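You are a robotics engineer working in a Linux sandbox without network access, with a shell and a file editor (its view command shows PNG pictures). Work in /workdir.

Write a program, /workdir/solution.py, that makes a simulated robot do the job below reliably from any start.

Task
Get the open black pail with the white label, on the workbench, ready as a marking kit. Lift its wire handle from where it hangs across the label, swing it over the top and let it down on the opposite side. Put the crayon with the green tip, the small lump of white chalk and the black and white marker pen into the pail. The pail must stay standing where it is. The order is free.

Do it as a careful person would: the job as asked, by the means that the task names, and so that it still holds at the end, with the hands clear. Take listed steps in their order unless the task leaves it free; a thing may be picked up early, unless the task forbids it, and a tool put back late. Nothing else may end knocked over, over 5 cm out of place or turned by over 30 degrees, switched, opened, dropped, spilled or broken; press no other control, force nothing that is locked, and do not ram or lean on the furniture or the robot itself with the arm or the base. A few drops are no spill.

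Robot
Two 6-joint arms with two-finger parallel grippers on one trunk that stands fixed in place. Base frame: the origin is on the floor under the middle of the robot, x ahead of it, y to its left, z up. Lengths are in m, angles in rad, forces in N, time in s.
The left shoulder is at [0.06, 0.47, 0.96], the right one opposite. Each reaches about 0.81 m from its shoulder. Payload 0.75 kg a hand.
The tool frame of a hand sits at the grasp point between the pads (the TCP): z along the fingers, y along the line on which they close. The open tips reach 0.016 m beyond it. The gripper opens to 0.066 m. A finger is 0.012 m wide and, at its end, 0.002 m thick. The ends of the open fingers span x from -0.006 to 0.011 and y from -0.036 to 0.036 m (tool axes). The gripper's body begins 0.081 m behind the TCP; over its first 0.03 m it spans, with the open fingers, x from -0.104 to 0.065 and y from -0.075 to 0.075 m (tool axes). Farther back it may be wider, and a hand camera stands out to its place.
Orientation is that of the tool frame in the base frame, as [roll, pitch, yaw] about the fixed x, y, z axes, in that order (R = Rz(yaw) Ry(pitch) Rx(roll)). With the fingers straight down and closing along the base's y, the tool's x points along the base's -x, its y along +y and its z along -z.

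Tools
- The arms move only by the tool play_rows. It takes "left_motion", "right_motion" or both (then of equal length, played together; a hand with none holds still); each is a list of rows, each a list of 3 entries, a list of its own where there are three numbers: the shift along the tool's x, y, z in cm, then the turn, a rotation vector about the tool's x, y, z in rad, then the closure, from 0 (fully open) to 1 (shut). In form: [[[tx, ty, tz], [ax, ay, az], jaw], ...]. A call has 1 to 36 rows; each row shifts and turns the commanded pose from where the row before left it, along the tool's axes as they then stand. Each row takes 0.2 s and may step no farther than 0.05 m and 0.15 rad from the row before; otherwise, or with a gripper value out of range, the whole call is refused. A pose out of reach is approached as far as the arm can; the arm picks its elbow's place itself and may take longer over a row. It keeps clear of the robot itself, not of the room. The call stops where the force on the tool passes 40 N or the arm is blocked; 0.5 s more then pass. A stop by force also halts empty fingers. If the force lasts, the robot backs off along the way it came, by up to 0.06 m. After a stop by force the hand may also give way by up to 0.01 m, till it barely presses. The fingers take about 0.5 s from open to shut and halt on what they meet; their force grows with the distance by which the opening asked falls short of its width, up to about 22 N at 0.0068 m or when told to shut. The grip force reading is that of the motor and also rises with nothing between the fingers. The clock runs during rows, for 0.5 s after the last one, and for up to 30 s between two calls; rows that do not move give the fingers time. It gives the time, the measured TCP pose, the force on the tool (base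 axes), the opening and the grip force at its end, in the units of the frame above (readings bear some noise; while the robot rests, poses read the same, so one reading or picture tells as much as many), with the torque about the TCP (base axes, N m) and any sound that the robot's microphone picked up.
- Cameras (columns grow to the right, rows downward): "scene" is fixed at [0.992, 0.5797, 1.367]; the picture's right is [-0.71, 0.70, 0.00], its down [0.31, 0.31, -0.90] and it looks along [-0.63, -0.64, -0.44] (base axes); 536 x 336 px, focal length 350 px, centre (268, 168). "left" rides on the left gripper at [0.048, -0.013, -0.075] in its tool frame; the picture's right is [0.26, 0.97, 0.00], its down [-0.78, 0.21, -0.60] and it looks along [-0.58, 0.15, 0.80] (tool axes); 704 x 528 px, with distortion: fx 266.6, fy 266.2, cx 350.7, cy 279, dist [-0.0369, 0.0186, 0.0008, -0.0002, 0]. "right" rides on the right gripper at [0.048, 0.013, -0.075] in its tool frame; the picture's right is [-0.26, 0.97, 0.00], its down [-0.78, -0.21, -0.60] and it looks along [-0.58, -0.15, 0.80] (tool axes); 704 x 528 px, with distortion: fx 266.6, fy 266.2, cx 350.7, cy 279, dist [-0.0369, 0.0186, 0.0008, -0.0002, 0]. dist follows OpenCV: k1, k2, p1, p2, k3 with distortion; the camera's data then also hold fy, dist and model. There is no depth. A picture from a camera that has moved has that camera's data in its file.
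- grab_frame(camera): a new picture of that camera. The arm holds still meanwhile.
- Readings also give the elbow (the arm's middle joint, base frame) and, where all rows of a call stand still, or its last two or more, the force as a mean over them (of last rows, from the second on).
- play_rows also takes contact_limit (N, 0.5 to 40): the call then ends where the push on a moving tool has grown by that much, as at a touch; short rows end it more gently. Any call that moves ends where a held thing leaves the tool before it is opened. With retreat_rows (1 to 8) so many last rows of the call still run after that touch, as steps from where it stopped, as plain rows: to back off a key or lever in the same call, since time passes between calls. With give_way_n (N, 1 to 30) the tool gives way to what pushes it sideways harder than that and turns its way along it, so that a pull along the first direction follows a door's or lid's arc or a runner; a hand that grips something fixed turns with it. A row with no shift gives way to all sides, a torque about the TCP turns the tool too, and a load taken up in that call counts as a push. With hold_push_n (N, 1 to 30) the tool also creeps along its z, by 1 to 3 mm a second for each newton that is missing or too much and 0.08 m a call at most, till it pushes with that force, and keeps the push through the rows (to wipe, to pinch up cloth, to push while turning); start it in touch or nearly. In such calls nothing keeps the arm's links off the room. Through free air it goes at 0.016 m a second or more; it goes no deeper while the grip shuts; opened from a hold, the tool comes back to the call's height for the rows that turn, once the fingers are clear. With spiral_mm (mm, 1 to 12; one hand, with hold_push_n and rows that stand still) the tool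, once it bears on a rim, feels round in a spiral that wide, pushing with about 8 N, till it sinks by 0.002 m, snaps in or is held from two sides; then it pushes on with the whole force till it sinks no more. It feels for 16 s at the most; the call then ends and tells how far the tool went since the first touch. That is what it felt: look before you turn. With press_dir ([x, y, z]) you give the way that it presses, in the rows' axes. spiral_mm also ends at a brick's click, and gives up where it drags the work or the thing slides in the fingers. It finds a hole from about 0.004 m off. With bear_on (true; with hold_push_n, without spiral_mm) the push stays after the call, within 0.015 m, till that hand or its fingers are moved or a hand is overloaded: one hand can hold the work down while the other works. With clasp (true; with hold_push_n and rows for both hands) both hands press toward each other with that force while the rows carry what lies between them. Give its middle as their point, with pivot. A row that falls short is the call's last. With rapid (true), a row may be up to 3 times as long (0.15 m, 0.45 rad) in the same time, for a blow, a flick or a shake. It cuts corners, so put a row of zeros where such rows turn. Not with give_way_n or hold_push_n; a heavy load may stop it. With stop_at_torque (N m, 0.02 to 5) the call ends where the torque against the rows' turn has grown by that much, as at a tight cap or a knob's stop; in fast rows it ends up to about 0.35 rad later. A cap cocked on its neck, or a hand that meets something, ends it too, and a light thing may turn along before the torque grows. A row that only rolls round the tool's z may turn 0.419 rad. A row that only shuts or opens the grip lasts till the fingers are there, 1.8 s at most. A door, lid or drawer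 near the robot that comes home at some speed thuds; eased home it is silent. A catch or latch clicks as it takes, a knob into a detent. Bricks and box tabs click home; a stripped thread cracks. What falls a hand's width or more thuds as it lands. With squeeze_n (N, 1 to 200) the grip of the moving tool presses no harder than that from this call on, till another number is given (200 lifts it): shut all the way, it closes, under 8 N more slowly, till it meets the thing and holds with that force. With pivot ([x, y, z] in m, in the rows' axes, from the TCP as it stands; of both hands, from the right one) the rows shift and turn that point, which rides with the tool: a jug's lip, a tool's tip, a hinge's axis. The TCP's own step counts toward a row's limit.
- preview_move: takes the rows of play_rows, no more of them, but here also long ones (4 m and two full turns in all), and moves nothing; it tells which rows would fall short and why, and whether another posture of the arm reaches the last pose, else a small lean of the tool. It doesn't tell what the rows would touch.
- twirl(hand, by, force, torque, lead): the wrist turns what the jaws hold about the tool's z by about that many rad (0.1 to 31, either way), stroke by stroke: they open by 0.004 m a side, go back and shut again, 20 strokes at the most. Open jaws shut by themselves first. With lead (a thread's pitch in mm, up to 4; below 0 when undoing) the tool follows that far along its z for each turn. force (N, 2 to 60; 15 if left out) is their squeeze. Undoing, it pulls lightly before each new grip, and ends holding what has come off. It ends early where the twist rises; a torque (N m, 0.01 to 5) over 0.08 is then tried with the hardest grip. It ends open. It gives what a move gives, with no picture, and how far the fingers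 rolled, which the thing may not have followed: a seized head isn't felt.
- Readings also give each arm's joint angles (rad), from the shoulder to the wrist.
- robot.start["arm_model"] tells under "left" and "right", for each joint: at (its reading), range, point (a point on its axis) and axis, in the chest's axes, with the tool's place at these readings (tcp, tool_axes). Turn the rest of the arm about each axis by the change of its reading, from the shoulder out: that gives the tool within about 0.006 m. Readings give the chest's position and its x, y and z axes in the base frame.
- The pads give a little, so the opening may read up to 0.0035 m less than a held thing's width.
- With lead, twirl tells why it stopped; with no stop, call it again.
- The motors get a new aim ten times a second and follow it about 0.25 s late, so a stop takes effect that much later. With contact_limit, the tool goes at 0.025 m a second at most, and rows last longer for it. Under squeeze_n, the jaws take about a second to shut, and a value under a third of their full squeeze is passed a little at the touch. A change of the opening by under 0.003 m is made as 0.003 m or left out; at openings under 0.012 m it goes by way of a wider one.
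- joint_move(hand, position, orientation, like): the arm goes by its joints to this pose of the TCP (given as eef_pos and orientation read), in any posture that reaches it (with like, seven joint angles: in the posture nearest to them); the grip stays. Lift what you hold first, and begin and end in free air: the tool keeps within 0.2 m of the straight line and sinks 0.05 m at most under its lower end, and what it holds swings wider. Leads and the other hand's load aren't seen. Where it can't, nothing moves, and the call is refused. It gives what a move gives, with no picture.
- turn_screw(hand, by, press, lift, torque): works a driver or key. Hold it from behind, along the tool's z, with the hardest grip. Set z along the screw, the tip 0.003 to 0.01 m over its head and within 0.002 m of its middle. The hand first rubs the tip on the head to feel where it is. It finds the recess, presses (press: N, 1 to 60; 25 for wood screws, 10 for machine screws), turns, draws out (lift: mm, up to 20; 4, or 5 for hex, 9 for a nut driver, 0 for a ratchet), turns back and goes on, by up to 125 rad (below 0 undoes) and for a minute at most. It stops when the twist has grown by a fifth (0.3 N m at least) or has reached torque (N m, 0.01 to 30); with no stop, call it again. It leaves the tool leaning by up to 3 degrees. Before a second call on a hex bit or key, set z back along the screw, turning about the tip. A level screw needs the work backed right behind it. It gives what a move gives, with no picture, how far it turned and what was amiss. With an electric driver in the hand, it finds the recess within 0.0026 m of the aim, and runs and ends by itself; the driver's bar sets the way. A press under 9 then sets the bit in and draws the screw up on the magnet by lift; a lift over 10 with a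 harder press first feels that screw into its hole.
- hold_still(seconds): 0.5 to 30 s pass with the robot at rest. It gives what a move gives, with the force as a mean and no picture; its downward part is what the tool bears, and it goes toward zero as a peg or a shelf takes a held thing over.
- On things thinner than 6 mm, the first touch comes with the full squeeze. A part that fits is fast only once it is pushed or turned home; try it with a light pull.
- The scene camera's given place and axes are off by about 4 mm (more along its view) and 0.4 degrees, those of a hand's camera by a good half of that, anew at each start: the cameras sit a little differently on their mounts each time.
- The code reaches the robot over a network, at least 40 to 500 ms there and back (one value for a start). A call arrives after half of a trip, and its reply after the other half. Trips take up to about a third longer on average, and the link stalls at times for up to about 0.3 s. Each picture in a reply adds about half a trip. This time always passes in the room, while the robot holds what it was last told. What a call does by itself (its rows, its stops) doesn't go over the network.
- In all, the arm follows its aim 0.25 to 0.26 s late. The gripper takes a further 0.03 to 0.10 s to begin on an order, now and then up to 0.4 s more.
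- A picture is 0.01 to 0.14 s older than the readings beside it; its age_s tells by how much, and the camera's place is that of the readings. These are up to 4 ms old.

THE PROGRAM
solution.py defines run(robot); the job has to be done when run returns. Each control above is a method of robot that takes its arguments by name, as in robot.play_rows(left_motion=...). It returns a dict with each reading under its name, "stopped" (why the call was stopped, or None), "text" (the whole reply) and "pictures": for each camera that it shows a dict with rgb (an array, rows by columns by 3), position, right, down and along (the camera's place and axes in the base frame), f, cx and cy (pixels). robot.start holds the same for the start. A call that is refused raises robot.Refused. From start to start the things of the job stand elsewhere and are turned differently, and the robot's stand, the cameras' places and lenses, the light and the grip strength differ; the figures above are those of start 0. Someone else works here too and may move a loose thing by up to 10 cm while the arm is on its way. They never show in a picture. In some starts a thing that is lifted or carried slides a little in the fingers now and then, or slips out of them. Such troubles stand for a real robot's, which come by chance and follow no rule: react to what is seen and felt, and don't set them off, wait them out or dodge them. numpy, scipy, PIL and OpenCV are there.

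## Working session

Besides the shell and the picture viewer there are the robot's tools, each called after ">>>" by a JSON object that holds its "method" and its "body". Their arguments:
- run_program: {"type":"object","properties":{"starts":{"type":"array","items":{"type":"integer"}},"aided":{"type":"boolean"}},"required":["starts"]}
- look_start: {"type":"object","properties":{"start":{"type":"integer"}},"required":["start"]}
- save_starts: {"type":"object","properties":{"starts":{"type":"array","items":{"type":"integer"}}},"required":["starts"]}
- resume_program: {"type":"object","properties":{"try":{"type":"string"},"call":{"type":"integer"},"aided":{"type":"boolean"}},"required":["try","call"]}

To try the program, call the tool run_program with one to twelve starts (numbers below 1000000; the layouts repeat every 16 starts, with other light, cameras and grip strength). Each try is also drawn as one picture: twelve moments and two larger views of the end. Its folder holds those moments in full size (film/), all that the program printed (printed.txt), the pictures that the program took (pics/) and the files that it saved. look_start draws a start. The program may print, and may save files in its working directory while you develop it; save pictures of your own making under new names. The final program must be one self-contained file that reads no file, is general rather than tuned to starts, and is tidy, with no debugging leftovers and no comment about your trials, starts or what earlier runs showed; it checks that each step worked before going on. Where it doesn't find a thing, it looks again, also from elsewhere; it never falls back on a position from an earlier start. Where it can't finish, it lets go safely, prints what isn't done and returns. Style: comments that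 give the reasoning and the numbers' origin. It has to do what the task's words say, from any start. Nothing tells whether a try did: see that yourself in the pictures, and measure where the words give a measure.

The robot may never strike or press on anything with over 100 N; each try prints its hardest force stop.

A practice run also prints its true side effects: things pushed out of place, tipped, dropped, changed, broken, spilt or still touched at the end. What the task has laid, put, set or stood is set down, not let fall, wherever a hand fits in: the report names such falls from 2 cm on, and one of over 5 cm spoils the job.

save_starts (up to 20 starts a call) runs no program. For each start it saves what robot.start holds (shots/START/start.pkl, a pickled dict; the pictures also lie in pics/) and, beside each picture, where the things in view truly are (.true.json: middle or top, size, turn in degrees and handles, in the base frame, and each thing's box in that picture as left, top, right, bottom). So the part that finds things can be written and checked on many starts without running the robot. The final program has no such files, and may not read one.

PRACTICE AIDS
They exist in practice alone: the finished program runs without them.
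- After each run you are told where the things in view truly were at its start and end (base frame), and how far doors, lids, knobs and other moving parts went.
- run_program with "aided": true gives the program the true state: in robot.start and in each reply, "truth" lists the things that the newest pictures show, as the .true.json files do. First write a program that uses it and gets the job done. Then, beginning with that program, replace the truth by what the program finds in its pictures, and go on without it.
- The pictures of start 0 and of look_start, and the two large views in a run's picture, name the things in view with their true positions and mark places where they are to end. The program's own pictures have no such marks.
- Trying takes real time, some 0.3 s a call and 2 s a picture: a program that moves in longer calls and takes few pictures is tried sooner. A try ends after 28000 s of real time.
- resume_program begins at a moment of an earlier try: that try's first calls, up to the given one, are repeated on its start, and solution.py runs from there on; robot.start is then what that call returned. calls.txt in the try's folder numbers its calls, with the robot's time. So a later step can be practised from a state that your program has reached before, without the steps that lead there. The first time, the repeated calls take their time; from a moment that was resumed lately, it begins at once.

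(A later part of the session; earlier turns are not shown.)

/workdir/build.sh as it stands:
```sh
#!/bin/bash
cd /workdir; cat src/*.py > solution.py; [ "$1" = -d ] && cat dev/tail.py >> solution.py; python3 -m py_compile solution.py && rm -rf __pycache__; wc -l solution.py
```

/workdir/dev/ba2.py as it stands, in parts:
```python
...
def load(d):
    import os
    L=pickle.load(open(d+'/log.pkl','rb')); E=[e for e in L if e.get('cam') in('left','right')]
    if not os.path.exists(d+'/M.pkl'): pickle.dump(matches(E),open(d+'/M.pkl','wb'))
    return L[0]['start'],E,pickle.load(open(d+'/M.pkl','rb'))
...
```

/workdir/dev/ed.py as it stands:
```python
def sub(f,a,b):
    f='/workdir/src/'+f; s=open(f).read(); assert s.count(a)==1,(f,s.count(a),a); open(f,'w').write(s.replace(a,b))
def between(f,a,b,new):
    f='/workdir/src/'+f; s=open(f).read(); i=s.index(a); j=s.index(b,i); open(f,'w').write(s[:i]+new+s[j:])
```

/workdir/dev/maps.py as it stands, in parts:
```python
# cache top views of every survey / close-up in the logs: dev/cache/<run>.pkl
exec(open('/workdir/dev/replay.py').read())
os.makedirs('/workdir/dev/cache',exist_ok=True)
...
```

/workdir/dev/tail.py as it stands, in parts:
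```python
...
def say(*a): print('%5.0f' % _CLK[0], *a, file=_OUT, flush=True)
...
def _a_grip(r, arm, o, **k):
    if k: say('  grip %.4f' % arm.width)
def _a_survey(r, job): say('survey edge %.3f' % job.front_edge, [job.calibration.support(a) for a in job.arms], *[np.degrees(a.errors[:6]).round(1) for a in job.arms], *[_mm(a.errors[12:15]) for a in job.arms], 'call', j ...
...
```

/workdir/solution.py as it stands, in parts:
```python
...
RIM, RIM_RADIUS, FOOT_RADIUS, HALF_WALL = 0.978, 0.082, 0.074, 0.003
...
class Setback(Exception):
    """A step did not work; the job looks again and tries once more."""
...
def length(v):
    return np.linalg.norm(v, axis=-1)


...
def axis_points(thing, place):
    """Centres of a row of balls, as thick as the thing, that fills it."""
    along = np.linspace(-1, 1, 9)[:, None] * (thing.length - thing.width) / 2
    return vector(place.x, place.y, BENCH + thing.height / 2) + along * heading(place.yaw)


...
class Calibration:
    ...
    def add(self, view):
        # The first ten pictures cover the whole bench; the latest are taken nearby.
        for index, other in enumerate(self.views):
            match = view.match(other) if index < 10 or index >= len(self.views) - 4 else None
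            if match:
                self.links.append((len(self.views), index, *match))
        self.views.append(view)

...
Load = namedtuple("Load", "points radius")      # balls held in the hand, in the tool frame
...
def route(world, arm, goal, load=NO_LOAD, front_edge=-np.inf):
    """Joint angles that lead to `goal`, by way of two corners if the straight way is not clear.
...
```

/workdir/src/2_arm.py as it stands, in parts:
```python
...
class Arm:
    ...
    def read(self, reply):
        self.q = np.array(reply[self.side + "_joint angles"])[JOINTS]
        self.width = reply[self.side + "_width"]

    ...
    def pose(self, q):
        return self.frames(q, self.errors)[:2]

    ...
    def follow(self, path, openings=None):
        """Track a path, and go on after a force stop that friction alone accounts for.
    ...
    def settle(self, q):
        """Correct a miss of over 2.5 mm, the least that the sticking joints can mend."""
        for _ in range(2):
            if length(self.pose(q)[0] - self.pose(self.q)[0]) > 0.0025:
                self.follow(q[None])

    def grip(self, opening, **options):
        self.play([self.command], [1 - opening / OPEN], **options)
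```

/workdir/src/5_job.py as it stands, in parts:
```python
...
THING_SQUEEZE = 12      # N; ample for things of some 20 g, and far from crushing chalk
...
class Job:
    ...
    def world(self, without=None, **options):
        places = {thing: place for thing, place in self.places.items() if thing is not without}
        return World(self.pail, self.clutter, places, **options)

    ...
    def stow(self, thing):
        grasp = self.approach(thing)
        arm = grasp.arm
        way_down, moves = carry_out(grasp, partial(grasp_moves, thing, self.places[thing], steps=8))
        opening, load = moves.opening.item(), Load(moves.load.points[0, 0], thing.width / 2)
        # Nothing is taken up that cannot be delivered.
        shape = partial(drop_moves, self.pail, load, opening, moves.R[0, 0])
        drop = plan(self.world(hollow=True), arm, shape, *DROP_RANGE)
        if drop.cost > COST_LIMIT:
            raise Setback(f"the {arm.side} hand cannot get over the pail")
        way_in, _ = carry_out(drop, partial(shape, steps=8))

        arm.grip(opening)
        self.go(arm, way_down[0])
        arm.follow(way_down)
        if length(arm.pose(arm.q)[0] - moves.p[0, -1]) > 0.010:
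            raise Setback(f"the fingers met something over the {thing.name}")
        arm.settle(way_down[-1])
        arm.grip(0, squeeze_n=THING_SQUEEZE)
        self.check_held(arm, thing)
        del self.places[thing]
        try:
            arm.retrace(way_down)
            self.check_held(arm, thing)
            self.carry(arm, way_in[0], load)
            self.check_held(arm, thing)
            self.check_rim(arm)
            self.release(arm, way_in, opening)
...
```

```bash
cd /workdir; cat > /tmp/e.py <<'E'
import sys; sys.path.insert(0,'/workdir/dev')
from ed import *
sub('5_job.py','''        opening, load = moves.opening.item(), Load(''','''        opening, load = moves.opening[0, 0], Load(''')
sub('5_job.py','''        arm.follow(way_down)
        if length(arm.pose(arm.q)[0] - moves.p[0, -1]) > 0.010:
            raise Setback(f"the fingers met something over the {thing.name}")
        arm.settle(way_down[-1])
        arm.grip(0, squeeze_n=THING_SQUEEZE)
''','''        arm.follow(way_down[:-1])
        if length(arm.pose(arm.q)[0] - moves.p[0, -2]) > 0.010:
            raise Setback(f"the fingers met something over the {thing.name}")
        arm.grip(moves.opening[0, -1], squeeze_n=THING_SQUEEZE)
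        arm.settle(way_down[-1])
        arm.grip(0)
''')
sub('2_arm.py','''        """Correct a miss of over 2.5 mm, the least that the sticking joints can mend."""
        for _ in range(2):
            if length(self.pose(q)[0] - self.pose(self.q)[0]) > 0.0025:''','''        """Go to a posture close by, till the miss is under 2 mm, the least that the sticking joints can mend."""
        for _ in range(3):
            if length(self.pose(q)[0] - self.pose(self.q)[0]) > 0.002:''')
E
python3 /tmp/e.py
python3 - <<'E'
s=open('/workdir/dev/tail.py').read()
s=s.replace("if k: say('  grip %.4f' % arm.width)","if o == 0 and traceback.extract_stack()[-3].name in ('stow', 'swing'): say('  grip %.4f' % arm.width)")
open('/workdir/dev/tail.py','w').write(s)
E
cat > dev/exp_drop.py <<'E'

# practice only: let each thing fall once somewhere on its way to the pail
_carry, _dropped, _G = Job.carry, set(), np.random.default_rng()
def _slipping(self, arm, q, load):
    key = (round(load.radius, 4), round(float(length(load.points[0] - load.points[-1])), 3))
    if key in _dropped: return _carry(self, arm, q, load)
    _dropped.add(key); path = route(self.world(), arm, q, load, self.front_edge)
    out = np.flatnonzero(length(arm.pose(path)[0][:, :2] - self.pail[:2]) > .095)
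    k = max(1, int(_G.choice(out[len(out) // 2:])) if len(out) else 1)
    arm.follow(path[:k + 1]); say('PRINT forced fall at', arm.pose(arm.q)[0], 'from pail %.3f' % length(arm.pose(arm.q)[0][:2] - self.pail[:2])); arm.grip(.05); arm.grip(0)
    raise Setback('forced fall')
Job.carry = _slipping
_survey = Job.survey
def _s(self):
    _survey(self); say('PRINT places', {t.name[:5]: (round(p.x, 2), round(p.y, 2), 'gap %.0f' % (1e3 * (length(axis_points(t, p)[:, :2] - self.pail[:2]).min() - t.width / 2 - FOOT_RADIUS))) for t, p in self.places.items()})
Job.survey = _s
E
./build.sh -d; cat dev/exp_drop.py >> solution.py
```

```text
1367 solution.py
```

>>> {"method": "run_program", "body": {"starts": [63,57,49,48,54,52], "aided": true}}

```text
start 63: the program ran to its end; ended at 670 s after 276 calls; force stops 0; side effects: none; picture: runs/025_start63/film.png
truly, at the start (base frame, m): wire handle of the pail middle [0.47, 0.1, 0.919], turned to -0.0 degrees (shut 0.0, open 170.0); marking crayon middle [0.554, -0.215, 0.808], turned -168.0 degrees; primer pail middle [0.528, 0.076, 0.889], turned 4.0 degrees; lump of chalk middle [0.5, -0.319, 0.807], turned 57.0 degrees; marker pen middle [0.558, 0.2, 0.809], turned -171.0 degrees
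truly, at the end (base frame, m): wire handle of the pail middle [0.582, 0.054, 0.99], turned to 170.0 degrees (shut 0.0, open 170.0); primer pail middle [0.529, 0.075, 0.889], turned 5.0 degrees; vice jaw middle [0.385, -0.7, 0.87], slid to -0.0 (shut 0.0, open 0.08); vice screw bar middle [0.31, -0.7, 0.846], turned to -0.0 degrees (shut 0.0, open 200.0)
truly, parts that move: wire handle of the pail turns from 0 (shut) to 170 (open) degrees: -0 at the start, -0 to 170 on the way, 170 at the end; vice jaw slides from 0 (shut) to 80 (open) mm: -0 at the start, -0 to -0 on the way, -0 at the end; vice screw bar turns from 0 (shut) to 200 (open) degrees: -0 at the start, -0 to -0 on the way, -0 at the end; left bench drawer slides from 0 (shut) to 330 (open) mm: 0 at the start, 0 to 0 on the way, 0 at the end; right bench drawer slides from 0 (shut) to 330 (open) mm: 0 at the start, 0 to 0 on the way, 0 at the end

start 57: the program ran to its end; ended at 664 s after 275 calls; force stops 0; side effects: none; picture: runs/025_start57/film.png
truly, at the start (base frame, m): wire handle of the pail middle [0.531, 0.016, 0.919], turned to -0.0 degrees (shut 0.0, open 170.0); marking crayon middle [0.56, -0.292, 0.808], turned 121.0 degrees; primer pail middle [0.501, -0.039, 0.889], turned -92.0 degrees; lump of chalk middle [0.496, -0.17, 0.807], turned -17.0 degrees; marker pen middle [0.539, 0.149, 0.809], turned -91.0 degrees
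truly, at the end (base frame, m): wire handle of the pail middle [0.474, -0.089, 0.99], turned to 170.0 degrees (shut 0.0, open 170.0); primer pail middle [0.5, -0.039, 0.889], turned -91.0 degrees; vice jaw middle [0.385, -0.7, 0.87], slid to -0.0 (shut 0.0, open 0.08); vice screw bar middle [0.31, -0.7, 0.846], turned to -0.0 degrees (shut 0.0, open 200.0)
truly, parts that move: wire handle of the pail turns from 0 (shut) to 170 (open) degrees: -0 at the start, -0 to 170 on the way, 170 at the end; vice jaw slides from 0 (shut) to 80 (open) mm: -0 at the start, -0 to -0 on the way, -0 at the end; vice screw bar turns from 0 (shut) to 200 (open) degrees: -0 at the start, -0 to -0 on the way, -0 at the end; left bench drawer slides from 0 (shut) to 330 (open) mm: 0 at the start, 0 to 0 on the way, 0 at the end; right bench drawer slides from 0 (shut) to 330 (open) mm: 0 at the start, 0 to 0 on the way, 0 at the end

start 49: the program ran to its end; ended at 1192 s after 437 calls; force stops 0; side effects: none; picture: runs/025_start49/film.png
truly, at the start (base frame, m): wire handle of the pail middle [0.387, 0.158, 0.919], turned to -0.0 degrees (shut 0.0, open 170.0); marking crayon middle [0.565, -0.264, 0.808], turned 78.0 degrees; primer pail middle [0.444, 0.131, 0.889], turned 1.0 degrees; lump of chalk middle [0.609, -0.062, 0.807], turned -75.0 degrees; marker pen middle [0.56, 0.377, 0.809], turned 110.0 degrees; vice jaw middle [0.385, -0.65, 0.87], slid to -0.0 (shut 0.0, open 0.08); vice screw bar middle [0.31, -0.65, 0.846], turned to -0.0 degrees (shut 0.0, open 200.0)
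truly, at the end (base frame, m): wire handle of the pail middle [0.49, 0.11, 0.99], turned to 170.0 degrees (shut 0.0, open 170.0); marking crayon middle [0.466, 0.134, 0.812], turned -123.0 degrees; primer pail middle [0.439, 0.134, 0.889], turned 2.0 degrees; lump of chalk middle [0.491, 0.115, 0.811], turned 107.0 degrees; marker pen middle [0.431, 0.134, 0.812], turned -95.0 degrees; vice jaw middle [0.385, -0.65, 0.87], slid to -0.0 (shut 0.0, open 0.08); vice screw bar middle [0.31, -0.65, 0.846], turned to -0.0 degrees (shut 0.0, open 200.0)
truly, parts that move: wire handle of the pail turns from 0 (shut) to 170 (open) degrees: -0 at the start, -0 to 170 on the way, 170 at the end; vice jaw slides from 0 (shut) to 80 (open) mm: -0 at the start, -0 to -0 on the way, -0 at the end; vice screw bar turns from 0 (shut) to 200 (open) degrees: -0 at the start, -0 to -0 on the way, -0 at the end; left bench drawer slides from 0 (shut) to 330 (open) mm: 0 at the start, 0 to 0 on the way, 0 at the end; right bench drawer slides from 0 (shut) to 330 (open) mm: 0 at the start, 0 to 0 on the way, 0 at the end

start 48: the program ran to its end; ended at 777 s after 308 calls; force stops 0; side effects: none; picture: runs/025_start48/film.png
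truly, at the start (base frame, m): wire handle of the pail middle [0.494, 0.018, 0.919], turned to -0.0 degrees (shut 0.0, open 170.0); marking crayon middle [0.663, -0.221, 0.808], turned 81.0 degrees; primer pail middle [0.522, 0.074, 0.889], turned 90.0 degrees; lump of chalk middle [0.461, -0.313, 0.807], turned -55.0 degrees; marker pen middle [0.478, 0.253, 0.809], turned 131.0 degrees
truly, at the end (base frame, m): wire handle of the pail middle [0.548, 0.125, 0.99], turned to 170.0 degrees (shut 0.0, open 170.0); primer pail middle [0.522, 0.075, 0.889], turned 89.0 degrees; vice jaw middle [0.435, -0.7, 0.87], slid to -0.0 (shut 0.0, open 0.08); vice screw bar middle [0.36, -0.7, 0.846], turned to -0.0 degrees (shut 0.0, open 200.0)
truly, parts that move: wire handle of the pail turns from 0 (shut) to 170 (open) degrees: -0 at the start, -0 to 170 on the way, 170 at the end; vice jaw slides from 0 (shut) to 80 (open) mm: -0 at the start, -0 to -0 on the way, -0 at the end; vice screw bar turns from 0 (shut) to 200 (open) degrees: -0 at the start, -0 to -0 on the way, -0 at the end; left bench drawer slides from 0 (shut) to 330 (open) mm: 0 at the start, 0 to 0 on the way, 0 at the end; right bench drawer slides from 0 (shut) to 330 (open) mm: 0 at the start, 0 to 0 on the way, 0 at the end

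start 54: the program ran to its end; ended at 992 s after 421 calls; force stops 0; side effects: marker on the floor; picture: runs/025_start54/film.png
truly, at the start (base frame, m): wire handle of the pail middle [0.43, 0.102, 0.919], turned to -0.0 degrees (shut 0.0, open 170.0); marking crayon middle [0.471, -0.272, 0.808], turned -99.0 degrees; primer pail middle [0.393, 0.052, 0.889], turned -100.0 degrees; lump of chalk middle [0.307, -0.156, 0.807], turned -60.0 degrees; marker pen middle [0.369, 0.348, 0.809], turned -118.0 degrees; vice jaw middle [0.285, -0.7, 0.87], slid to -0.0 (shut 0.0, open 0.08); vice screw bar middle [0.21, -0.7, 0.846], turned to -0.0 degrees (shut 0.0, open 200.0)
truly, at the end (base frame, m): wire handle of the pail middle [0.361, 0.013, 0.99], turned to 170.0 degrees (shut 0.0, open 170.0); primer pail middle [0.394, 0.059, 0.889], turned -99.0 degrees; M8 nut middle [0.572, 0.497, 0.857], turned -7.0 degrees; vice jaw middle [0.285, -0.7, 0.87], slid to -0.0 (shut 0.0, open 0.08); M8 nut middle [0.576, 0.317, 0.857], turned 8.0 degrees; M8 nut middle [0.576, 0.626, 0.857], turned 9.0 degrees; M8 nut middle [0.594, 0.524, 0.826], turned -7.0 degrees; M8 nut middle [0.589, 0.349, 0.826], turned 8.0 degrees; short strap of the bolted bracket middle [0.638, 0.491, 0.826], turned -7.0 degrees; bolted bracket middle [0.647, 0.494, 0.832], turned -7.0 degrees; long strap of the bolted bracket middle [0.645, 0.498, 0.832], turned -7.0 degrees; M8 nut middle [0.589, 0.658, 0.826], turned 9.0 degrees
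truly, parts that move: wire handle of the pail turns from 0 (shut) to 170 (open) degrees: -0 at the start, -0 to 170 on the way, 170 at the end; vice jaw slides from 0 (shut) to 80 (open) mm: -0 at the start, -0 to -0 on the way, -0 at the end; vice screw bar turns from 0 (shut) to 200 (open) degrees: -0 at the start, -0 to -0 on the way, -0 at the end; left bench drawer slides from 0 (shut) to 330 (open) mm: 0 at the start, 0 to 0 on the way, 0 at the end; right bench drawer slides from 0 (shut) to 330 (open) mm: 0 at the start, 0 to 0 on the way, 0 at the end
Not done: the marker pen is not seen to be in the pail.

start 52: the program ran to its end; ended at 836 s after 344 calls; force stops 0; side effects: none; picture: runs/025_start52/film.png
truly, at the start (base frame, m): wire handle of the pail middle [0.5, 0.038, 0.919], turned to -0.0 degrees (shut 0.0, open 170.0); marking crayon middle [0.498, -0.152, 0.808], turned -39.0 degrees; primer pail middle [0.441, 0.06, 0.889], turned -174.0 degrees; lump of chalk middle [0.365, -0.259, 0.807], turned 170.0 degrees; marker pen middle [0.505, 0.382, 0.809], turned -164.0 degrees; vice jaw middle [0.335, -0.65, 0.87], slid to -0.0 (shut 0.0, open 0.08); vice screw bar middle [0.26, -0.65, 0.846], turned to -0.0 degrees (shut 0.0, open 200.0)
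truly, at the end (base frame, m): wire handle of the pail middle [0.386, 0.08, 0.99], turned to 170.0 degrees (shut 0.0, open 170.0); primer pail middle [0.437, 0.057, 0.889], turned -177.0 degrees; vice jaw middle [0.335, -0.65, 0.87], slid to -0.0 (shut 0.0, open 0.08); vice screw bar middle [0.26, -0.65, 0.846], turned to -0.0 degrees (shut 0.0, open 200.0); M8 nut middle [0.626, 0.367, 0.857], turned 8.0 degrees; M8 nut middle [0.639, 0.399, 0.826], turned 8.0 degrees
truly, parts that move: wire handle of the pail turns from 0 (shut) to 170 (open) degrees: -0 at the start, -0 to 170 on the way, 170 at the end; vice jaw slides from 0 (shut) to 80 (open) mm: -0 at the start, -0 to -0 on the way, -0 at the end; vice screw bar turns from 0 (shut) to 200 (open) degrees: -0 at the start, -0 to -0 on the way, -0 at the end; left bench drawer slides from 0 (shut) to 330 (open) mm: 0 at the start, 0 to 0 on the way, 0 at the end; right bench drawer slides from 0 (shut) to 330 (open) mm: 0 at the start, 0 to 0 on the way, 0 at the end
```

```bash
cd /workdir; ls; ls runs | tail -20; wc -l src/*.py; python3 dev/sum.py runs/025_*
```

```text
build.sh
dev
m.png
m2.png
m_left.png
m_right.png
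m_scene.png
m_z.png
pics
runs
shots
solution.py
src
start0
023_start37
023_start38
023_start42
023_start43
023_start44
023_start45
023_start46
023_start47
024_start32
024_start35
024_start44
024_start45
024_start46
024_start47
025_start48
025_start49
025_start52
025_start54
025_start57
025_start63
  155 src/1_base.py
  182 src/2_arm.py
  362 src/3_see.py
  296 src/4_plan.py
  305 src/5_job.py
 1300 total
== 025_start48 777 real 764 s peak 483 MB
  rim 0.52 one 0.34 0.36 0.23 | wire 10/-26:0.38 10/-26:0.38 10/144:0.17 10/-26:0.37 10/144:0.14 10/-26:0.35 10/144:0.22 10/-26:0.40 10/144:0.13 10/-26:0.36 10/144:0.16 11/-26:0.38 11/144:0.16 1/-26:0.32 10/-26:0.09 10/144:0.40 | inpail 0.88 0.97 0.98
  things low [0.55, 0.55, 0.56, 0.62] false [0.6, 0.61] grips 0.0223 0.0183 0.0174 0.0161 0.0220 0.0161 0.0034 0.0000 | plans drr7.4 grr4.4 grr5.5 drr6.4 drl6.2 grr9.8 grr9.9 drr6.3 drl6.8 grl15.9 drr7.6 drl6.3
  miss [('stow', ' 6.1 -2.4 16.1'), ('swing', '-2.8  0.1 -6.6')]
   58 PRINT places {'chalk': (np.float64(0.46), np.float64(-0.31), 'gap 294'), 'crayo': (np.float64(0.67), np.float64(-0.22), 'gap 22
   87 PRINT forced fall at [ 0.486 -0.12   0.985] from pail 0.198
   92 PRINT Setback: forced fall.
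   158 PRINT places {'chalk': (np.float64(0.49), np.float64(-0.09), 'gap 78'), 'crayo': (np.float64(0.67), np.float64(-0.22), 'gap 22
   197 PRINT forced fall at [ 0.523 -0.088  1.035] from pail 0.165
   202 PRINT Setback: forced fall.
   267 PRINT places {'crayo': (np.float64(0.54), np.float64(-0.07), 'gap 58'), 'marke': (np.float64(0.48), np.float64(0.26), 'gap 53'
   287 PRINT Setback: the fingers met something over the marker pen.
   354 PRINT places {'crayo': (np.float64(0.54), np.float64(-0.07), 'gap 56'), 'marke': (np.float64(0.54), np.float64(0.24), 'gap 44'
   432 PRINT forced fall at [0.529 0.173 1.042] from pail 0.098
   436 PRINT Setback: forced fall.
   505 PRINT places {'chalk': (np.float64(0.49), np.float64(-0.1), 'gap 82'), 'marke': (np.float64(0.61), np.float64(0.35), 'gap 149'
   668 PRINT places {}
   770 PRINT places {}
== 025_start49 1192 real 1168 s peak 567 MB
  rim 0.55 one 0.36 0.29 0.38 | wire 10/-26:0.47 10/-26:0.50 10/144:0.13 10/-26:0.47 10/144:0.16 10/-26:0.50 10/144:0.12 10/-26:0.44 10/144:0.11 10/-26:0.43 10/144:0.11 10/-26:0.44 10/144:0.14 10/-26:0.48 10/144:0.11 10/-26:0.50 10/144:0.16 11/-26:0.53 11/144:0.16 1/-26:0.46 10/-26:0.10 10/144:0.50 | inpail 0.96 0.99 0.89
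  things low [0.62, 0.62, 0.62, 0.62] false [0.59, 0.64] grips 0.0224 0.0175 0.0160 0.0198 0.0175 0.0163 0.0000 0.0160 0.0186 0.0175 0.0038 0.0000 | plans grr5.9 grr6.7 drr6.8 drr7.5 drl6.2 grr20.3 grr20.2 drr6.8 drr7.0 grl41.4 drr7.2 drl6.4 grr4.1 drr6.6 drr7.7 swl4.9 swr11.3 swr5.9
  miss [('settle', '3.4 1.6 5.9'), ('let_go', ' 2.6  1.4 17. '), ('let_go', '2.9 0.8 5.7'), ('let_go', ' 1.9  1.2 15.8')]
   64 PRINT places {'chalk': (np.float64(0.61), np.float64(-0.06), 'gap 161'), 'crayo': (np.float64(0.57), np.float64(-0.26), 'gap 30
   100 PRINT forced fall at [0.436 0.034 1.044] from pail 0.104
   105 PRINT Setback: forced fall.
   180 PRINT places {'chalk': (np.float64(0.63), np.float64(0.01), 'gap 127'), 'crayo': (np.float64(0.57), np.float64(-0.26), 'gap 31
   214 PRINT forced fall at [ 0.502 -0.031  1.009] from pail 0.181
   218 PRINT Setback: forced fall.
   290 PRINT places {'chalk': (np.float64(0.63), np.float64(0.01), 'gap 127'), 'crayo': (np.float64(0.55), np.float64(-0.01), 'gap 83
   324 PRINT forced fall at [0.491 0.224 1.036] from pail 0.098
   329 PRINT Setback: forced fall.
   402 PRINT places {'chalk': (np.float64(0.63), np.float64(0.01), 'gap 128'), 'crayo': (np.float64(0.55), np.float64(-0.01), 'gap 87
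   490 STOP call 187 stopped in row 10 (right hand): the held thing left the tool; the commanded pose is now th
   490 PRINT Setback: the right arm stopped in row 10 (right hand): the held thing left the tool; the commanded pose is now the measu
   565 PRINT places {'crayo': (np.float64(0.54), np.float64(-0.05), 'gap 114'), 'marke': (np.float64(0.45), np.float64(0.27), 'gap 25
   598 STOP call 228 stopped in row 9 (left hand): the held thing left the tool; the commanded pose is now the
   598 PRINT Setback: the left arm stopped in row 9 (left hand): the held thing left the tool; the commanded pose is now the measured
   670 PRINT places {'crayo': (np.float64(0.54), np.float64(-0.05), 'gap 116'), 'marke': (np.float64(0.44), np.float64(0.34), 'gap 87
   695 PRINT Setback: the crayon is not between the fingers.
   768 PRINT places {'crayo': (np.float64(0.63), np.float64(-0.02), 'gap 149'), 'marke': (np.float64(0.44), np.float64(0.34), 'gap 89
   867 STOP call 328 stopped in row 8 (right hand): the held thing left the tool; the commanded pose is now the
   867 PRINT Setback: the right arm stopped in row 8 (right hand): the held thing left the tool; the commanded pose is now the measur
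   944 PRINT places {'crayo': (np.float64(0.6), np.float64(-0.05), 'gap 159')}
   1076 PRINT places {}
   1184 PRINT places {}
== 025_start52 836 real 831 s peak 500 MB
  rim 0.55 one 0.34 0.24 0.30 | wire 10/-26:0.41 10/-26:0.38 10/144:0.17 10/-26:0.34 10/144:0.22 10/-26:0.35 10/144:0.18 10/-26:0.40 10/144:0.19 10/-26:0.39 10/144:0.19 10/-26:0.35 10/144:0.20 11/-26:0.37 11/144:0.20 1/-26:0.28 10/-26:0.00 10/144:0.51 | inpail 0.91 0.84 0.95 0.97
  things low [0.62, 0.62, 0.62, 0.62] false [0.56, 0.59] grips 0.0000 0.0175 0.0160 0.0230 0.0175 0.0160 0.0413 0.0035 0.0000 | plans drr6.4 grl51.0 drr6.2 drl6.2 drr5.4 drr5.7 drl6.2 grr9.6 grr10.3 drr5.8 swl20.0 swl18.1
   54 PRINT places {'chalk': (np.float64(0.36), np.float64(-0.26), 'gap 243'), 'crayo': (np.float64(0.49), np.float64(-0.15), 'gap 11
   78 PRINT Setback: the chalk is not between the fingers.
   140 PRINT places {'chalk': (np.float64(0.4), np.float64(-0.34), 'gap 312'), 'crayo': (np.float64(0.49), np.float64(-0.15), 'gap 11
   171 PRINT forced fall at [ 0.455 -0.06   1.035] from pail 0.122
   176 PRINT Setback: forced fall.
   238 PRINT places {'chalk': (np.float64(0.4), np.float64(-0.34), 'gap 312'), 'crayo': (np.float64(0.51), np.float64(-0.06), 'gap 30
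   265 PRINT forced fall at [0.452 0.259 1.   ] from pail 0.200
   269 PRINT Setback: forced fall.
   327 PRINT places {'chalk': (np.float64(0.4), np.float64(-0.34), 'gap 311'), 'crayo': (np.float64(0.51), np.float64(-0.06), 'gap 29
   358 PRINT forced fall at [ 0.435 -0.07   1.022] from pail 0.129
   362 PRINT Setback: forced fall.
   432 PRINT places {'chalk': (np.float64(0.45), np.float64(-0.03), 'gap 6'), 'crayo': (np.float64(0.51), np.float64(-0.06), 'gap 29'
   525 PRINT Setback: the marker pen does not show in the pail.
   591 PRINT places {'chalk': (np.float64(0.45), np.float64(-0.03), 'gap 4')}
   708 PRINT places {}
   827 PRINT places {}
== 025_start54 992 real 1031 s peak 569 MB
  rim 0.56 one 0.28 0.38 | wire 10/-26:0.36 10/-26:0.37 10/144:0.18 10/-26:0.40 10/144:0.20 10/-26:0.36 10/144:0.13 10/-26:0.39 10/144:0.17 10/-26:0.36 10/144:0.15 10/-26:0.39 10/144:0.16 10/-26:0.38 10/144:0.19 10/-26:0.36 10/144:0.16 10/-26:0.39 10/144:0.16 11/-26:0.42 11/144:0.16 1/-26:0.30 10/-26:0.13 10/144:0.49 | inpail 0.99 0.90 0.85 0.80 0.61 0.85 0.57
  things low [0.62, 0.62, 0.84, 0.85] false [0.56, 0.6] grips 0.0217 0.0174 0.0162 0.0226 0.0194 0.0035 0.0000 | plans drr5.8 drr5.9 drl6.5 drr5.7 grr11.9 grr12.6 drr4.8 swl4.6
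   53 PRINT places {'chalk': (np.float64(0.31), np.float64(-0.16), 'gap 135'), 'crayo': (np.float64(0.47), np.float64(-0.27), 'gap 22
   82 PRINT forced fall at [ 0.351 -0.052  1.034] from pail 0.115
   87 PRINT Setback: forced fall.
   147 PRINT places {'chalk': (np.float64(0.34), np.float64(-0.16), 'gap 131'), 'crayo': (np.float64(0.48), np.float64(-0.27), 'gap 2
   179 PRINT forced fall at [ 0.405 -0.046  1.045] from pail 0.099
   183 PRINT Setback: forced fall.
   247 PRINT places {'chalk': (np.float64(0.34), np.float64(-0.16), 'gap 132'), 'crayo': (np.float64(0.41), np.float64(-0.05), 'gap 1
   278 PRINT forced fall at [0.377 0.211 1.056] from pail 0.160
   283 PRINT Setback: forced fall.
   343 PRINT places {'chalk': (np.float64(0.34), np.float64(-0.16), 'gap 131'), 'crayo': (np.float64(0.41), np.float64(-0.05), 'gap 1
   502 PRINT places {}
   521 PRINT Setback: the marker pen does not show in the pail.
   591 PRINT places {}
   602 PRINT Setback: the marker pen does not show in the pail.
   665 PRINT places {}
   675 PRINT Setback: the marker pen does not show in the pail.
   739 PRINT places {}
   751 PRINT Setback: the marker pen does not show in the pail.
   815 PRINT places {}
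   827 PRINT Setback: the marker pen does not show in the pail.
   892 PRINT places {}
   983 PRINT places {}
   992 PRINT Not done: the marker pen is not seen to be in the pail.
== 025_start57 664 real 665 s peak 498 MB
  rim 0.56 one 0.23 0.22 0.32 | wire 10/-26:0.34 10/-26:0.35 10/144:0.16 10/-26:0.38 10/144:0.14 10/-26:0.30 10/144:0.13 10/-26:0.35 10/144:0.17 11/-26:0.39 11/144:0.15 1/-26:0.32 10/-26:0.08 10/144:0.43 | inpail 0.96 0.93 0.99
  things low [0.61, 0.61, 0.76, 0.78] false [0.62, 0.63] grips 0.0226 0.0174 0.0161 0.0412 0.0154 0.0161 0.0035 0.0000 | plans grr4.6 grr4.1 drr5.2 drr4.6 drl7.0 grr7.0 grr6.7 drr5.2 drr5.8 drl7.2 swl6.0
  miss [('release', '-1.1 -0.3 -6. ')]
   53 PRINT places {'chalk': (np.float64(0.5), np.float64(-0.17), 'gap 47'), 'crayo': (np.float64(0.57), np.float64(-0.29), 'gap 153'
   84 PRINT forced fall at [ 0.505 -0.166  1.021] from pail 0.131
   90 PRINT Setback: forced fall.
   152 PRINT places {'chalk': (np.float64(0.6), np.float64(-0.17), 'gap 64'), 'crayo': (np.float64(0.57), np.float64(-0.29), 'gap 154
   181 PRINT forced fall at [ 0.53  -0.15   1.034] from pail 0.116
   186 PRINT Setback: forced fall.
   247 PRINT places {'chalk': (np.float64(0.6), np.float64(-0.16), 'gap 63'), 'crayo': (np.float64(0.53), np.float64(-0.16), 'gap 15'
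   278 PRINT forced fall at [0.53  0.135 1.02 ] from pail 0.171
   283 PRINT Setback: forced fall.
   346 PRINT places {'chalk': (np.float64(0.6), np.float64(-0.17), 'gap 65'), 'crayo': (np.float64(0.53), np.float64(-0.16), 'gap 14'
   566 PRINT places {}
   657 PRINT places {}
== 025_start63 670 real 647 s peak 494 MB
  rim 0.57 one 0.21 0.19 0.21 | wire 10/-26:0.43 10/-26:0.52 10/144:0.17 10/-26:0.48 10/144:0.14 10/-26:0.48 10/144:0.15 10/-26:0.48 10/144:0.19 11/-26:0.51 11/144:0.22 1/-26:0.38 10/-26:0.10 10/144:0.48 | inpail 0.64 0.93 0.98
  things low [0.62, 0.62, 0.83, 0.85] false [0.6, 0.62] grips 0.0232 0.0173 0.0159 0.0216 0.0173 0.0162 0.0035 0.0000 | plans drr7.3 drr7.4 grl5.8 grl6.2 drl5.4 drr7.3 grl29.2 drr7.5 grl6.2 grl6.4 drl5.7 swl8.0 swl9.1 swr8.5 swr4.8
   56 PRINT places {'chalk': (np.float64(0.5), np.float64(-0.32), 'gap 302'), 'crayo': (np.float64(0.56), np.float64(-0.22), 'gap 210
   82 PRINT forced fall at [ 0.508 -0.163  0.975] from pail 0.238
   87 PRINT Setback: forced fall.
   148 PRINT places {'chalk': (np.float64(0.54), np.float64(-0.14), 'gap 129'), 'crayo': (np.float64(0.56), np.float64(-0.22), 'gap 2
   178 PRINT forced fall at [ 0.505 -0.03   1.036] from pail 0.107
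   182 PRINT Setback: forced fall.
   244 PRINT places {'chalk': (np.float64(0.54), np.float64(-0.14), 'gap 130'), 'crayo': (np.float64(0.5), np.float64(-0.08), 'gap 43
   277 PRINT forced fall at [0.565 0.192 1.035] from pail 0.123
   281 PRINT Setback: forced fall.
   343 PRINT places {'chalk': (np.float64(0.54), np.float64(-0.14), 'gap 128'), 'crayo': (np.float64(0.5), np.float64(-0.08), 'gap 41
   566 PRINT places {}
   664 PRINT places {}
```

```bash
cd /workdir; cat src/1_base.py src/2_arm.py
```

```text
"""Make a marking kit of the pail: put three things in, swing the handle over.

The arms' readings are some millimetres and degrees off, so the hand cameras
first photograph the bench, and the grain of its wood calibrates each arm. The
same pictures show the pail, its handle, the things and the clutter. Every move
is then searched for with a model of the hand against what was seen.

The things go in first: the handle hangs below the rim until it is swung, and
afterwards it would stand in the hand's way.

Lengths are in m, angles in rad, places in the base frame. "Measured" sizes were
read off rectified camera pictures of the real parts.
"""
from collections import Counter, namedtuple
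from contextlib import suppress
from functools import partial

import cv2
import numpy as np
from scipy.spatial.distance import cdist
from scipy.spatial.transform import Rotation

UP = np.array([0.0, 0.0, 1.0])
BENCH = 0.800                       # measured height of the bench top

# The pail, measured: a slightly flared tube. The radii are to the wall's middle.
RIM, RIM_RADIUS, FOOT_RADIUS, HALF_WALL = 0.978, 0.082, 0.074, 0.003
FLOOR = 0.804
# Its handle, measured: half an ellipse of straight pieces of wire, hinged below
# the rim. It hangs against the wall and can turn 170 degrees to a hard stop.
HINGE, HANDLE_REACH, HANDLE_HALF_SPAN, HANDLE_PIECES = 0.949, 0.120, 0.093, 12
HANGING = np.radians(-25.6)         # elevations above the level, on the label's side
SWUNG = HANGING + np.radians(170)

# A part is a patch from `start` to `end` along a thing's axis. In one colour channel it
# stands out of its surroundings, by `contrast` at least (measured when overexposed).
PALE, GREEN, GREY = range(3)
Part = namedtuple("Part", "start end width channel contrast")
# `on_bench` and `in_pail` are the least scores that count, midway between what the thing and
# anything else measured. A bracket's end comes close to the chalk, the crayon to the pen's barrel.
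Thing = namedtuple("Thing", "name length width height on_bench in_pail parts")
THINGS = (                          # all sizes measured; small ones first, see score_in_pail
    Thing("chalk", 0.046, 0.024, 0.014, 0.70, 0.60,
          (Part(-0.021, 0.021, 0.022, PALE, 0.3), Part(-0.021, 0.021, 0.022, GREY, 0.17))),
    Thing("crayon", 0.076, 0.018, 0.016, 0.55, 0.55,
          (Part(-0.037, -0.020, 0.018, GREEN, 0.4), Part(-0.019, 0.038, 0.017, PALE, 0.25))),
    Thing("marker pen", 0.135, 0.018, 0.018, 0.55, 0.87,
          (Part(-0.059, 0.020, 0.018, PALE, 0.4), Part(-0.067, 0.067, 0.019, GREY, 0.2))),
)
Place = namedtuple("Place", "x y yaw")      # of a thing on the bench
Pail = namedtuple("Pail", "x y yaw handle")  # yaw: where the handle hung; handle: its elevation

RANDOM = np.random.default_rng(0)


class Setback(Exception):
    """A step did not work; the job looks again and tries once more."""


# ---------------------------------------------------------------- geometry
# These take arrays of any leading shape, so that thousands of poses are tried at once.

def vector(*parts):
    return np.stack(np.broadcast_arrays(*parts), -1).astype(float)


def length(v):
    return np.linalg.norm(v, axis=-1)


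def unit(v):
    return v / length(v)[..., None]


def heading(yaw):
    return vector(np.cos(yaw), np.sin(yaw), 0)


def inverse(R):
    return np.swapaxes(R, -1, -2)


def apply(R, v):
    return (R @ v[..., None])[..., 0]


def turn(order, *angles):
    """Rotations about the named axes, each carried along by those before it."""
    angles = vector(*angles)
    R = Rotation.from_euler(order, angles.reshape(-1, len(order))).as_matrix()
    return R.reshape(angles.shape[:-1] + (3, 3))


def spin(rotation_vector):
    R = Rotation.from_rotvec(np.reshape(rotation_vector, (-1, 3))).as_matrix()
    return R.reshape(np.shape(rotation_vector) + (3,))


def angle_between(R, other):
    return np.arccos(np.clip(((R * other).sum((-1, -2)) - 1) / 2, -1, 1))


def downward(yaw, lean=0, side=0):
    """Tool orientation: fingers down, leant about the closing line, then across it."""
    return turn("ZYX", yaw, np.pi - lean, side)


def ring(centre, radius, height, count):
    return vector(centre[0], centre[1], height) + radius * heading(np.arange(count) * 2 * np.pi / count)


def wall_radius(height):
    return np.interp(height, [BENCH, RIM], [FOOT_RADIUS, RIM_RADIUS])


def handle_axes(yaw, elevation):
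    """Columns: from the hinge to the handle's top, along the hinge, the way it moves."""
    return turn("ZY", yaw, -elevation)


def handle_point(pail, along):
    """A point of the wire; `along` counts its straight pieces from the middle."""
    corners = np.arange(HANDLE_PIECES + 1) - HANDLE_PIECES / 2
    angles = corners * np.pi / HANDLE_PIECES
    flat = vector(np.interp(along, corners, HANDLE_REACH * np.cos(angles)),
                  np.interp(along, corners, HANDLE_HALF_SPAN * np.sin(angles)), 0)
    return vector(pail.x, pail.y, HINGE) + apply(handle_axes(pail.yaw, pail.handle), flat)


def axis_points(thing, place):
    """Centres of a row of balls, as thick as the thing, that fills it."""
    along = np.linspace(-1, 1, 9)[:, None] * (thing.length - thing.width) / 2
    return vector(place.x, place.y, BENCH + thing.height / 2) + along * heading(place.yaw)


def search(cost, low, high, count, starts=()):
    """Least cost in a box: random tries, then ever closer ones round the best so far.

    cost(tries, bound) may skip the dear part of its work for tries over `bound`.
    """
    low, high = np.asarray(low, float), np.asarray(high, float)
    best, costs = np.zeros((0, len(low))), np.zeros(0)
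    tries = np.vstack([RANDOM.uniform(low, high, (count, len(low))), *starts])
    for spread in 0.15 * 0.72 ** np.arange(12):
        bound = costs[-1] if len(costs) else np.inf
        best, costs = np.vstack([best, tries]), np.r_[costs, cost(tries, bound)]
        order = np.argsort(costs)[:12]
        best, costs = best[order], costs[order]
        tries = best.repeat(max(count // 120, 8), 0)
        # Changing only some of the values at a time lets the others keep what they found.
        change = RANDOM.normal(0, spread, tries.shape) * (RANDOM.random(tries.shape) < 0.6)
        tries = np.clip(tries + change * (high - low), low, high)
    return best[0], costs[0]


# ---------------------------------------------------------------- the arm

OPEN = 0.066                        # the gripper's widest opening
TIP = 0.016                         # the fingertips' reach beyond the TCP
JOINTS = [0, 1, 3, 4, 5, 6]         # the third of the seven joint readings never moves
BASE, SHOULDER, ELBOW, FOREARM, WRIST, ROLL = range(6)


def finger_points():
    """Outline of the shut finger on the tool's +y side, from its measured profile."""
    levels = [-0.069, -0.040, -0.020, 0.0, TIP]
    z = np.linspace(-0.061, TIP, 8)
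    half = np.interp(z, levels, [0.030, 0.030, 0.019, 0.011, 0.008])
    thick = np.interp(z, levels, [0.028, 0.028, 0.019, 0.010, 0.003])
    return np.vstack([vector(0.002 + x * half, y * thick, z)
                      for x, y in ((-1, 0), (1, 0), (-1, 1), (0, 1), (1, 1))])


FINGER = finger_points()


class Arm:
    """One arm. Joint angles q are always as the motors read them; poses are true ones."""

    def __init__(self, robot, side):
        self.robot, self.side = robot, side
        model = robot.start["arm_model"][side]
        points = np.array(model["point"])[JOINTS]
        self.shoulder = points[SHOULDER] + robot.start["chest position"]
        self.upper = length(points[ELBOW] - points[SHOULDER])
        self.fore = length(points[WRIST] - points[ELBOW])
        self.hand = length(model["tcp"] - points[WRIST])
        # The upper arm is cranked: its line leads the shoulder's reading by this angle.
        line = points[ELBOW] - points[SHOULDER]
        self.crank = np.arctan2(np.cross(UP, line) @ model["axis"][1], line[2]) - model["at"][1]
        self.mirror = np.sign(model["axis"][0][2])      # the two arms turn and roll in opposite senses
        self.signs = np.array([self.mirror, 1, 1, self.mirror, 1, self.mirror])
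        self.limits = np.array(model["range"])[JOINTS].T
        self.errors = np.zeros(18)                      # see ERROR_SPREAD
        self.trim = np.zeros((2, 6))
        self.command, self.jaw = None, 0.0
        self.read(robot.start)
        self.mount = self.camera_mount(robot.start["pictures"][side])

    def read(self, reply):
        self.q = np.array(reply[self.side + "_joint angles"])[JOINTS]
        self.width = reply[self.side + "_width"]

    def frames(self, q, errors):
        """TCP, tool axes and elbow of an arm with these errors."""
        a = np.moveaxis((q + errors[..., :6]) * self.signs, -1, 0)
        foot, tilt = self.shoulder + errors[..., 6:9], spin(errors[..., 9:12])
        upper = tilt @ turn("ZY", a[BASE], a[SHOULDER] + self.crank)
        fore = tilt @ turn("ZY", a[BASE], a[SHOULDER] + a[ELBOW])
        R = fore @ turn("ZYZ", a[FOREARM], a[WRIST], a[ROLL])
        elbow = foot + self.upper * upper[..., 2]
        return elbow + self.fore * fore[..., 2] + self.hand * R[..., 2], R, elbow

    def pose(self, q):
        return self.frames(q, self.errors)[:2]

    def believed_pose(self, q):
        """The pose as the robot itself reckons it, which is what commands are given in."""
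        return self.frames(q, np.zeros(18))[:2]

    def camera_mount(self, picture):
        """Place and axes of the camera in the tool frame, from a picture just taken."""
        p, R = self.believed_pose(self.q)
        axes = Rotation.from_matrix(np.array([picture[way] for way in ("right", "down", "along")]).T).as_matrix()
        return (picture["position"] - p) @ R, R.T @ axes

    def solve(self, p, R):
        """Joint angles, elbow up. Beyond reach the elbow comes out bent backward."""
        tilt = spin(self.errors[9:12])
        wrist = (p - self.hand * R[..., 2] - self.shoulder - self.errors[6:9]) @ tilt
        base = np.arctan2(wrist[..., 1], wrist[..., 0])
        cosine = (length(wrist) ** 2 - self.upper ** 2 - self.fore ** 2) / (2 * self.upper * self.fore)
        bend = np.arccos(np.clip(cosine, -1, 1)) - np.maximum(cosine - 1, 0)
        pitch = (np.arctan2(length(wrist[..., :2]), wrist[..., 2])
                 - np.arctan2(self.fore * np.sin(bend), self.upper + self.fore * np.cos(bend)))
        rest = inverse(tilt @ turn("ZY", base, pitch + bend)) @ R
        angles = vector(base, pitch - self.crank, bend + self.crank,
                        np.arctan2(rest[..., 1, 2], rest[..., 0, 2]),
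                        np.arccos(np.clip(rest[..., 2, 2], -1, 1)),
                        np.arctan2(rest[..., 2, 1], -rest[..., 2, 0]))
        return angles * self.signs - self.errors[:6]

    def lag(self, q):
        """Reading minus command at which each joint sticks: after rising, after falling.

        Measured by moving each joint to and fro. The shoulder's friction grows with
        its load, that is with the hand's reach.
        """
        p, R = self.believed_pose(q)
        reach = length((p - self.hand / 2 * R[:, 2] - self.shoulder)[:2])
        return self.trim + np.array([[-3.7, -2, -4, -9, -8, -7],
                                     [3.7, 46 + 95 * (reach - 0.5), 23, 4, 8, 4]]) / 1000

    def jump(self, q):
        """A joint move. Unlike rows it sets the command outright, so we know it again."""
        rising, falling = self.lag(q)
        command = q - np.where(q > self.q, rising, falling)
        p, R = self.believed_pose(command)
        reply = self.robot.joint_move(hand=self.side, position=p.tolist(),
                                      orientation=Rotation.from_matrix(R).as_euler("xyz").tolist(),
                                      like=np.insert(command, 2, 0).tolist())
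        self.command = command
        self.check(reply)

    def check(self, reply):
        self.read(reply)
        if reply["stopped"]:
            self.command = self.q.copy()        # the robot does the same at a stop
            raise Setback(f"the {self.side} arm {reply['stopped']}")
        if "out of reach" in reply["text"]:     # only the text tells of this
            self.command = self.q.copy()
            raise Setback(f"the {self.side} arm fell short of its aim")

    def play(self, commands, jaws, **options):
        rows, (p, R) = [], self.believed_pose(self.command)
        for command, jaw in zip(commands, jaws):
            goal, axes = self.believed_pose(command)
            twist = Rotation.from_matrix(R.T @ axes).as_rotvec()
            # A row may step 0.05 m and 0.15 rad.
            count = int(max(length(goal - p) / 0.048, length(twist) / 0.145)) + 1
            step = (goal - p) / count
            for _ in range(count):
                rows.append([(100 * step @ R).tolist(), (twist / count).tolist(), float(jaw)])
                p, R = p + step, R @ spin(twist / count)
        self.command, self.jaw = commands[-1], jaws[-1]
        for first in range(0, len(rows), 36):
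            self.check(self.robot.play_rows(**{self.side + "_motion": rows[first:first + 36]}, **options))

    def track(self, path, openings=None):
        """Follow joint angles, each joint commanded ahead by the lag that its friction makes."""
        commands, jaws = [self.command], [self.jaw]
        last, lag, way = self.q, self.q - self.command, np.zeros(6)
        for index, q in enumerate(path):
            # Changes under 1.5 mrad (a millimetre at the hand) are not worth a reversal.
            moves = np.abs(q - last) > 0.0015
            way, last = np.where(moves, np.sign(q - last), way), np.where(moves, q, last)
            before, lag = lag, np.select([way > 0, way < 0], self.lag(q), lag)
            if np.abs(lag - before).max() > 0.02:
                # Take up most of a reversing joint's play first, or it starts after the others.
                commands.append(commands[-1] + 0.9 * (before - lag))
                jaws.append(jaws[-1])
            commands.append(last - lag)
            jaws.append(self.jaw if openings is None else 1 - openings[index] / OPEN)
        self.play(commands[1:], jaws[1:])
        # Friction differs from arm to arm: learn half of each miss.
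        self.trim += np.array([way > 0, way < 0]) * np.clip(self.q - self.command - lag, -0.01, 0.01) / 2

    def follow(self, path, openings=None):
        """Track a path, and go on after a force stop that friction alone accounts for.

        The force is reckoned from motor torques. With the elbow at 0.5 to 0.8 rad,
        friction by itself was measured to read up to 41 N while the arm draws in.
        """
        for stops_left in (3, 2, 1, 0):
            try:
                return self.track(path, openings)
            except Setback as setback:
                reached = np.argmin(length(path - self.q))
                drawing_in = path[min(reached + 1, len(path) - 1), ELBOW] > self.q[ELBOW]
                if not (stops_left and "force" in str(setback) and self.q[ELBOW] < 0.85 and drawing_in):
                    raise
                path, openings = path[reached:], None if openings is None else openings[reached:]

    def retrace(self, path):
        """Back to the beginning of a path from wherever on it the arm has got to."""
        self.follow(path[np.argmin(length(path - self.q))::-1])

    def settle(self, q):
        """Go to a posture close by, till the miss is under 2 mm, the least that the sticking joints can mend."""
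        for _ in range(3):
            if length(self.pose(q)[0] - self.pose(self.q)[0]) > 0.002:
                self.follow(q[None])

    def grip(self, opening, **options):
        self.play([self.command], [1 - opening / OPEN], **options)
```

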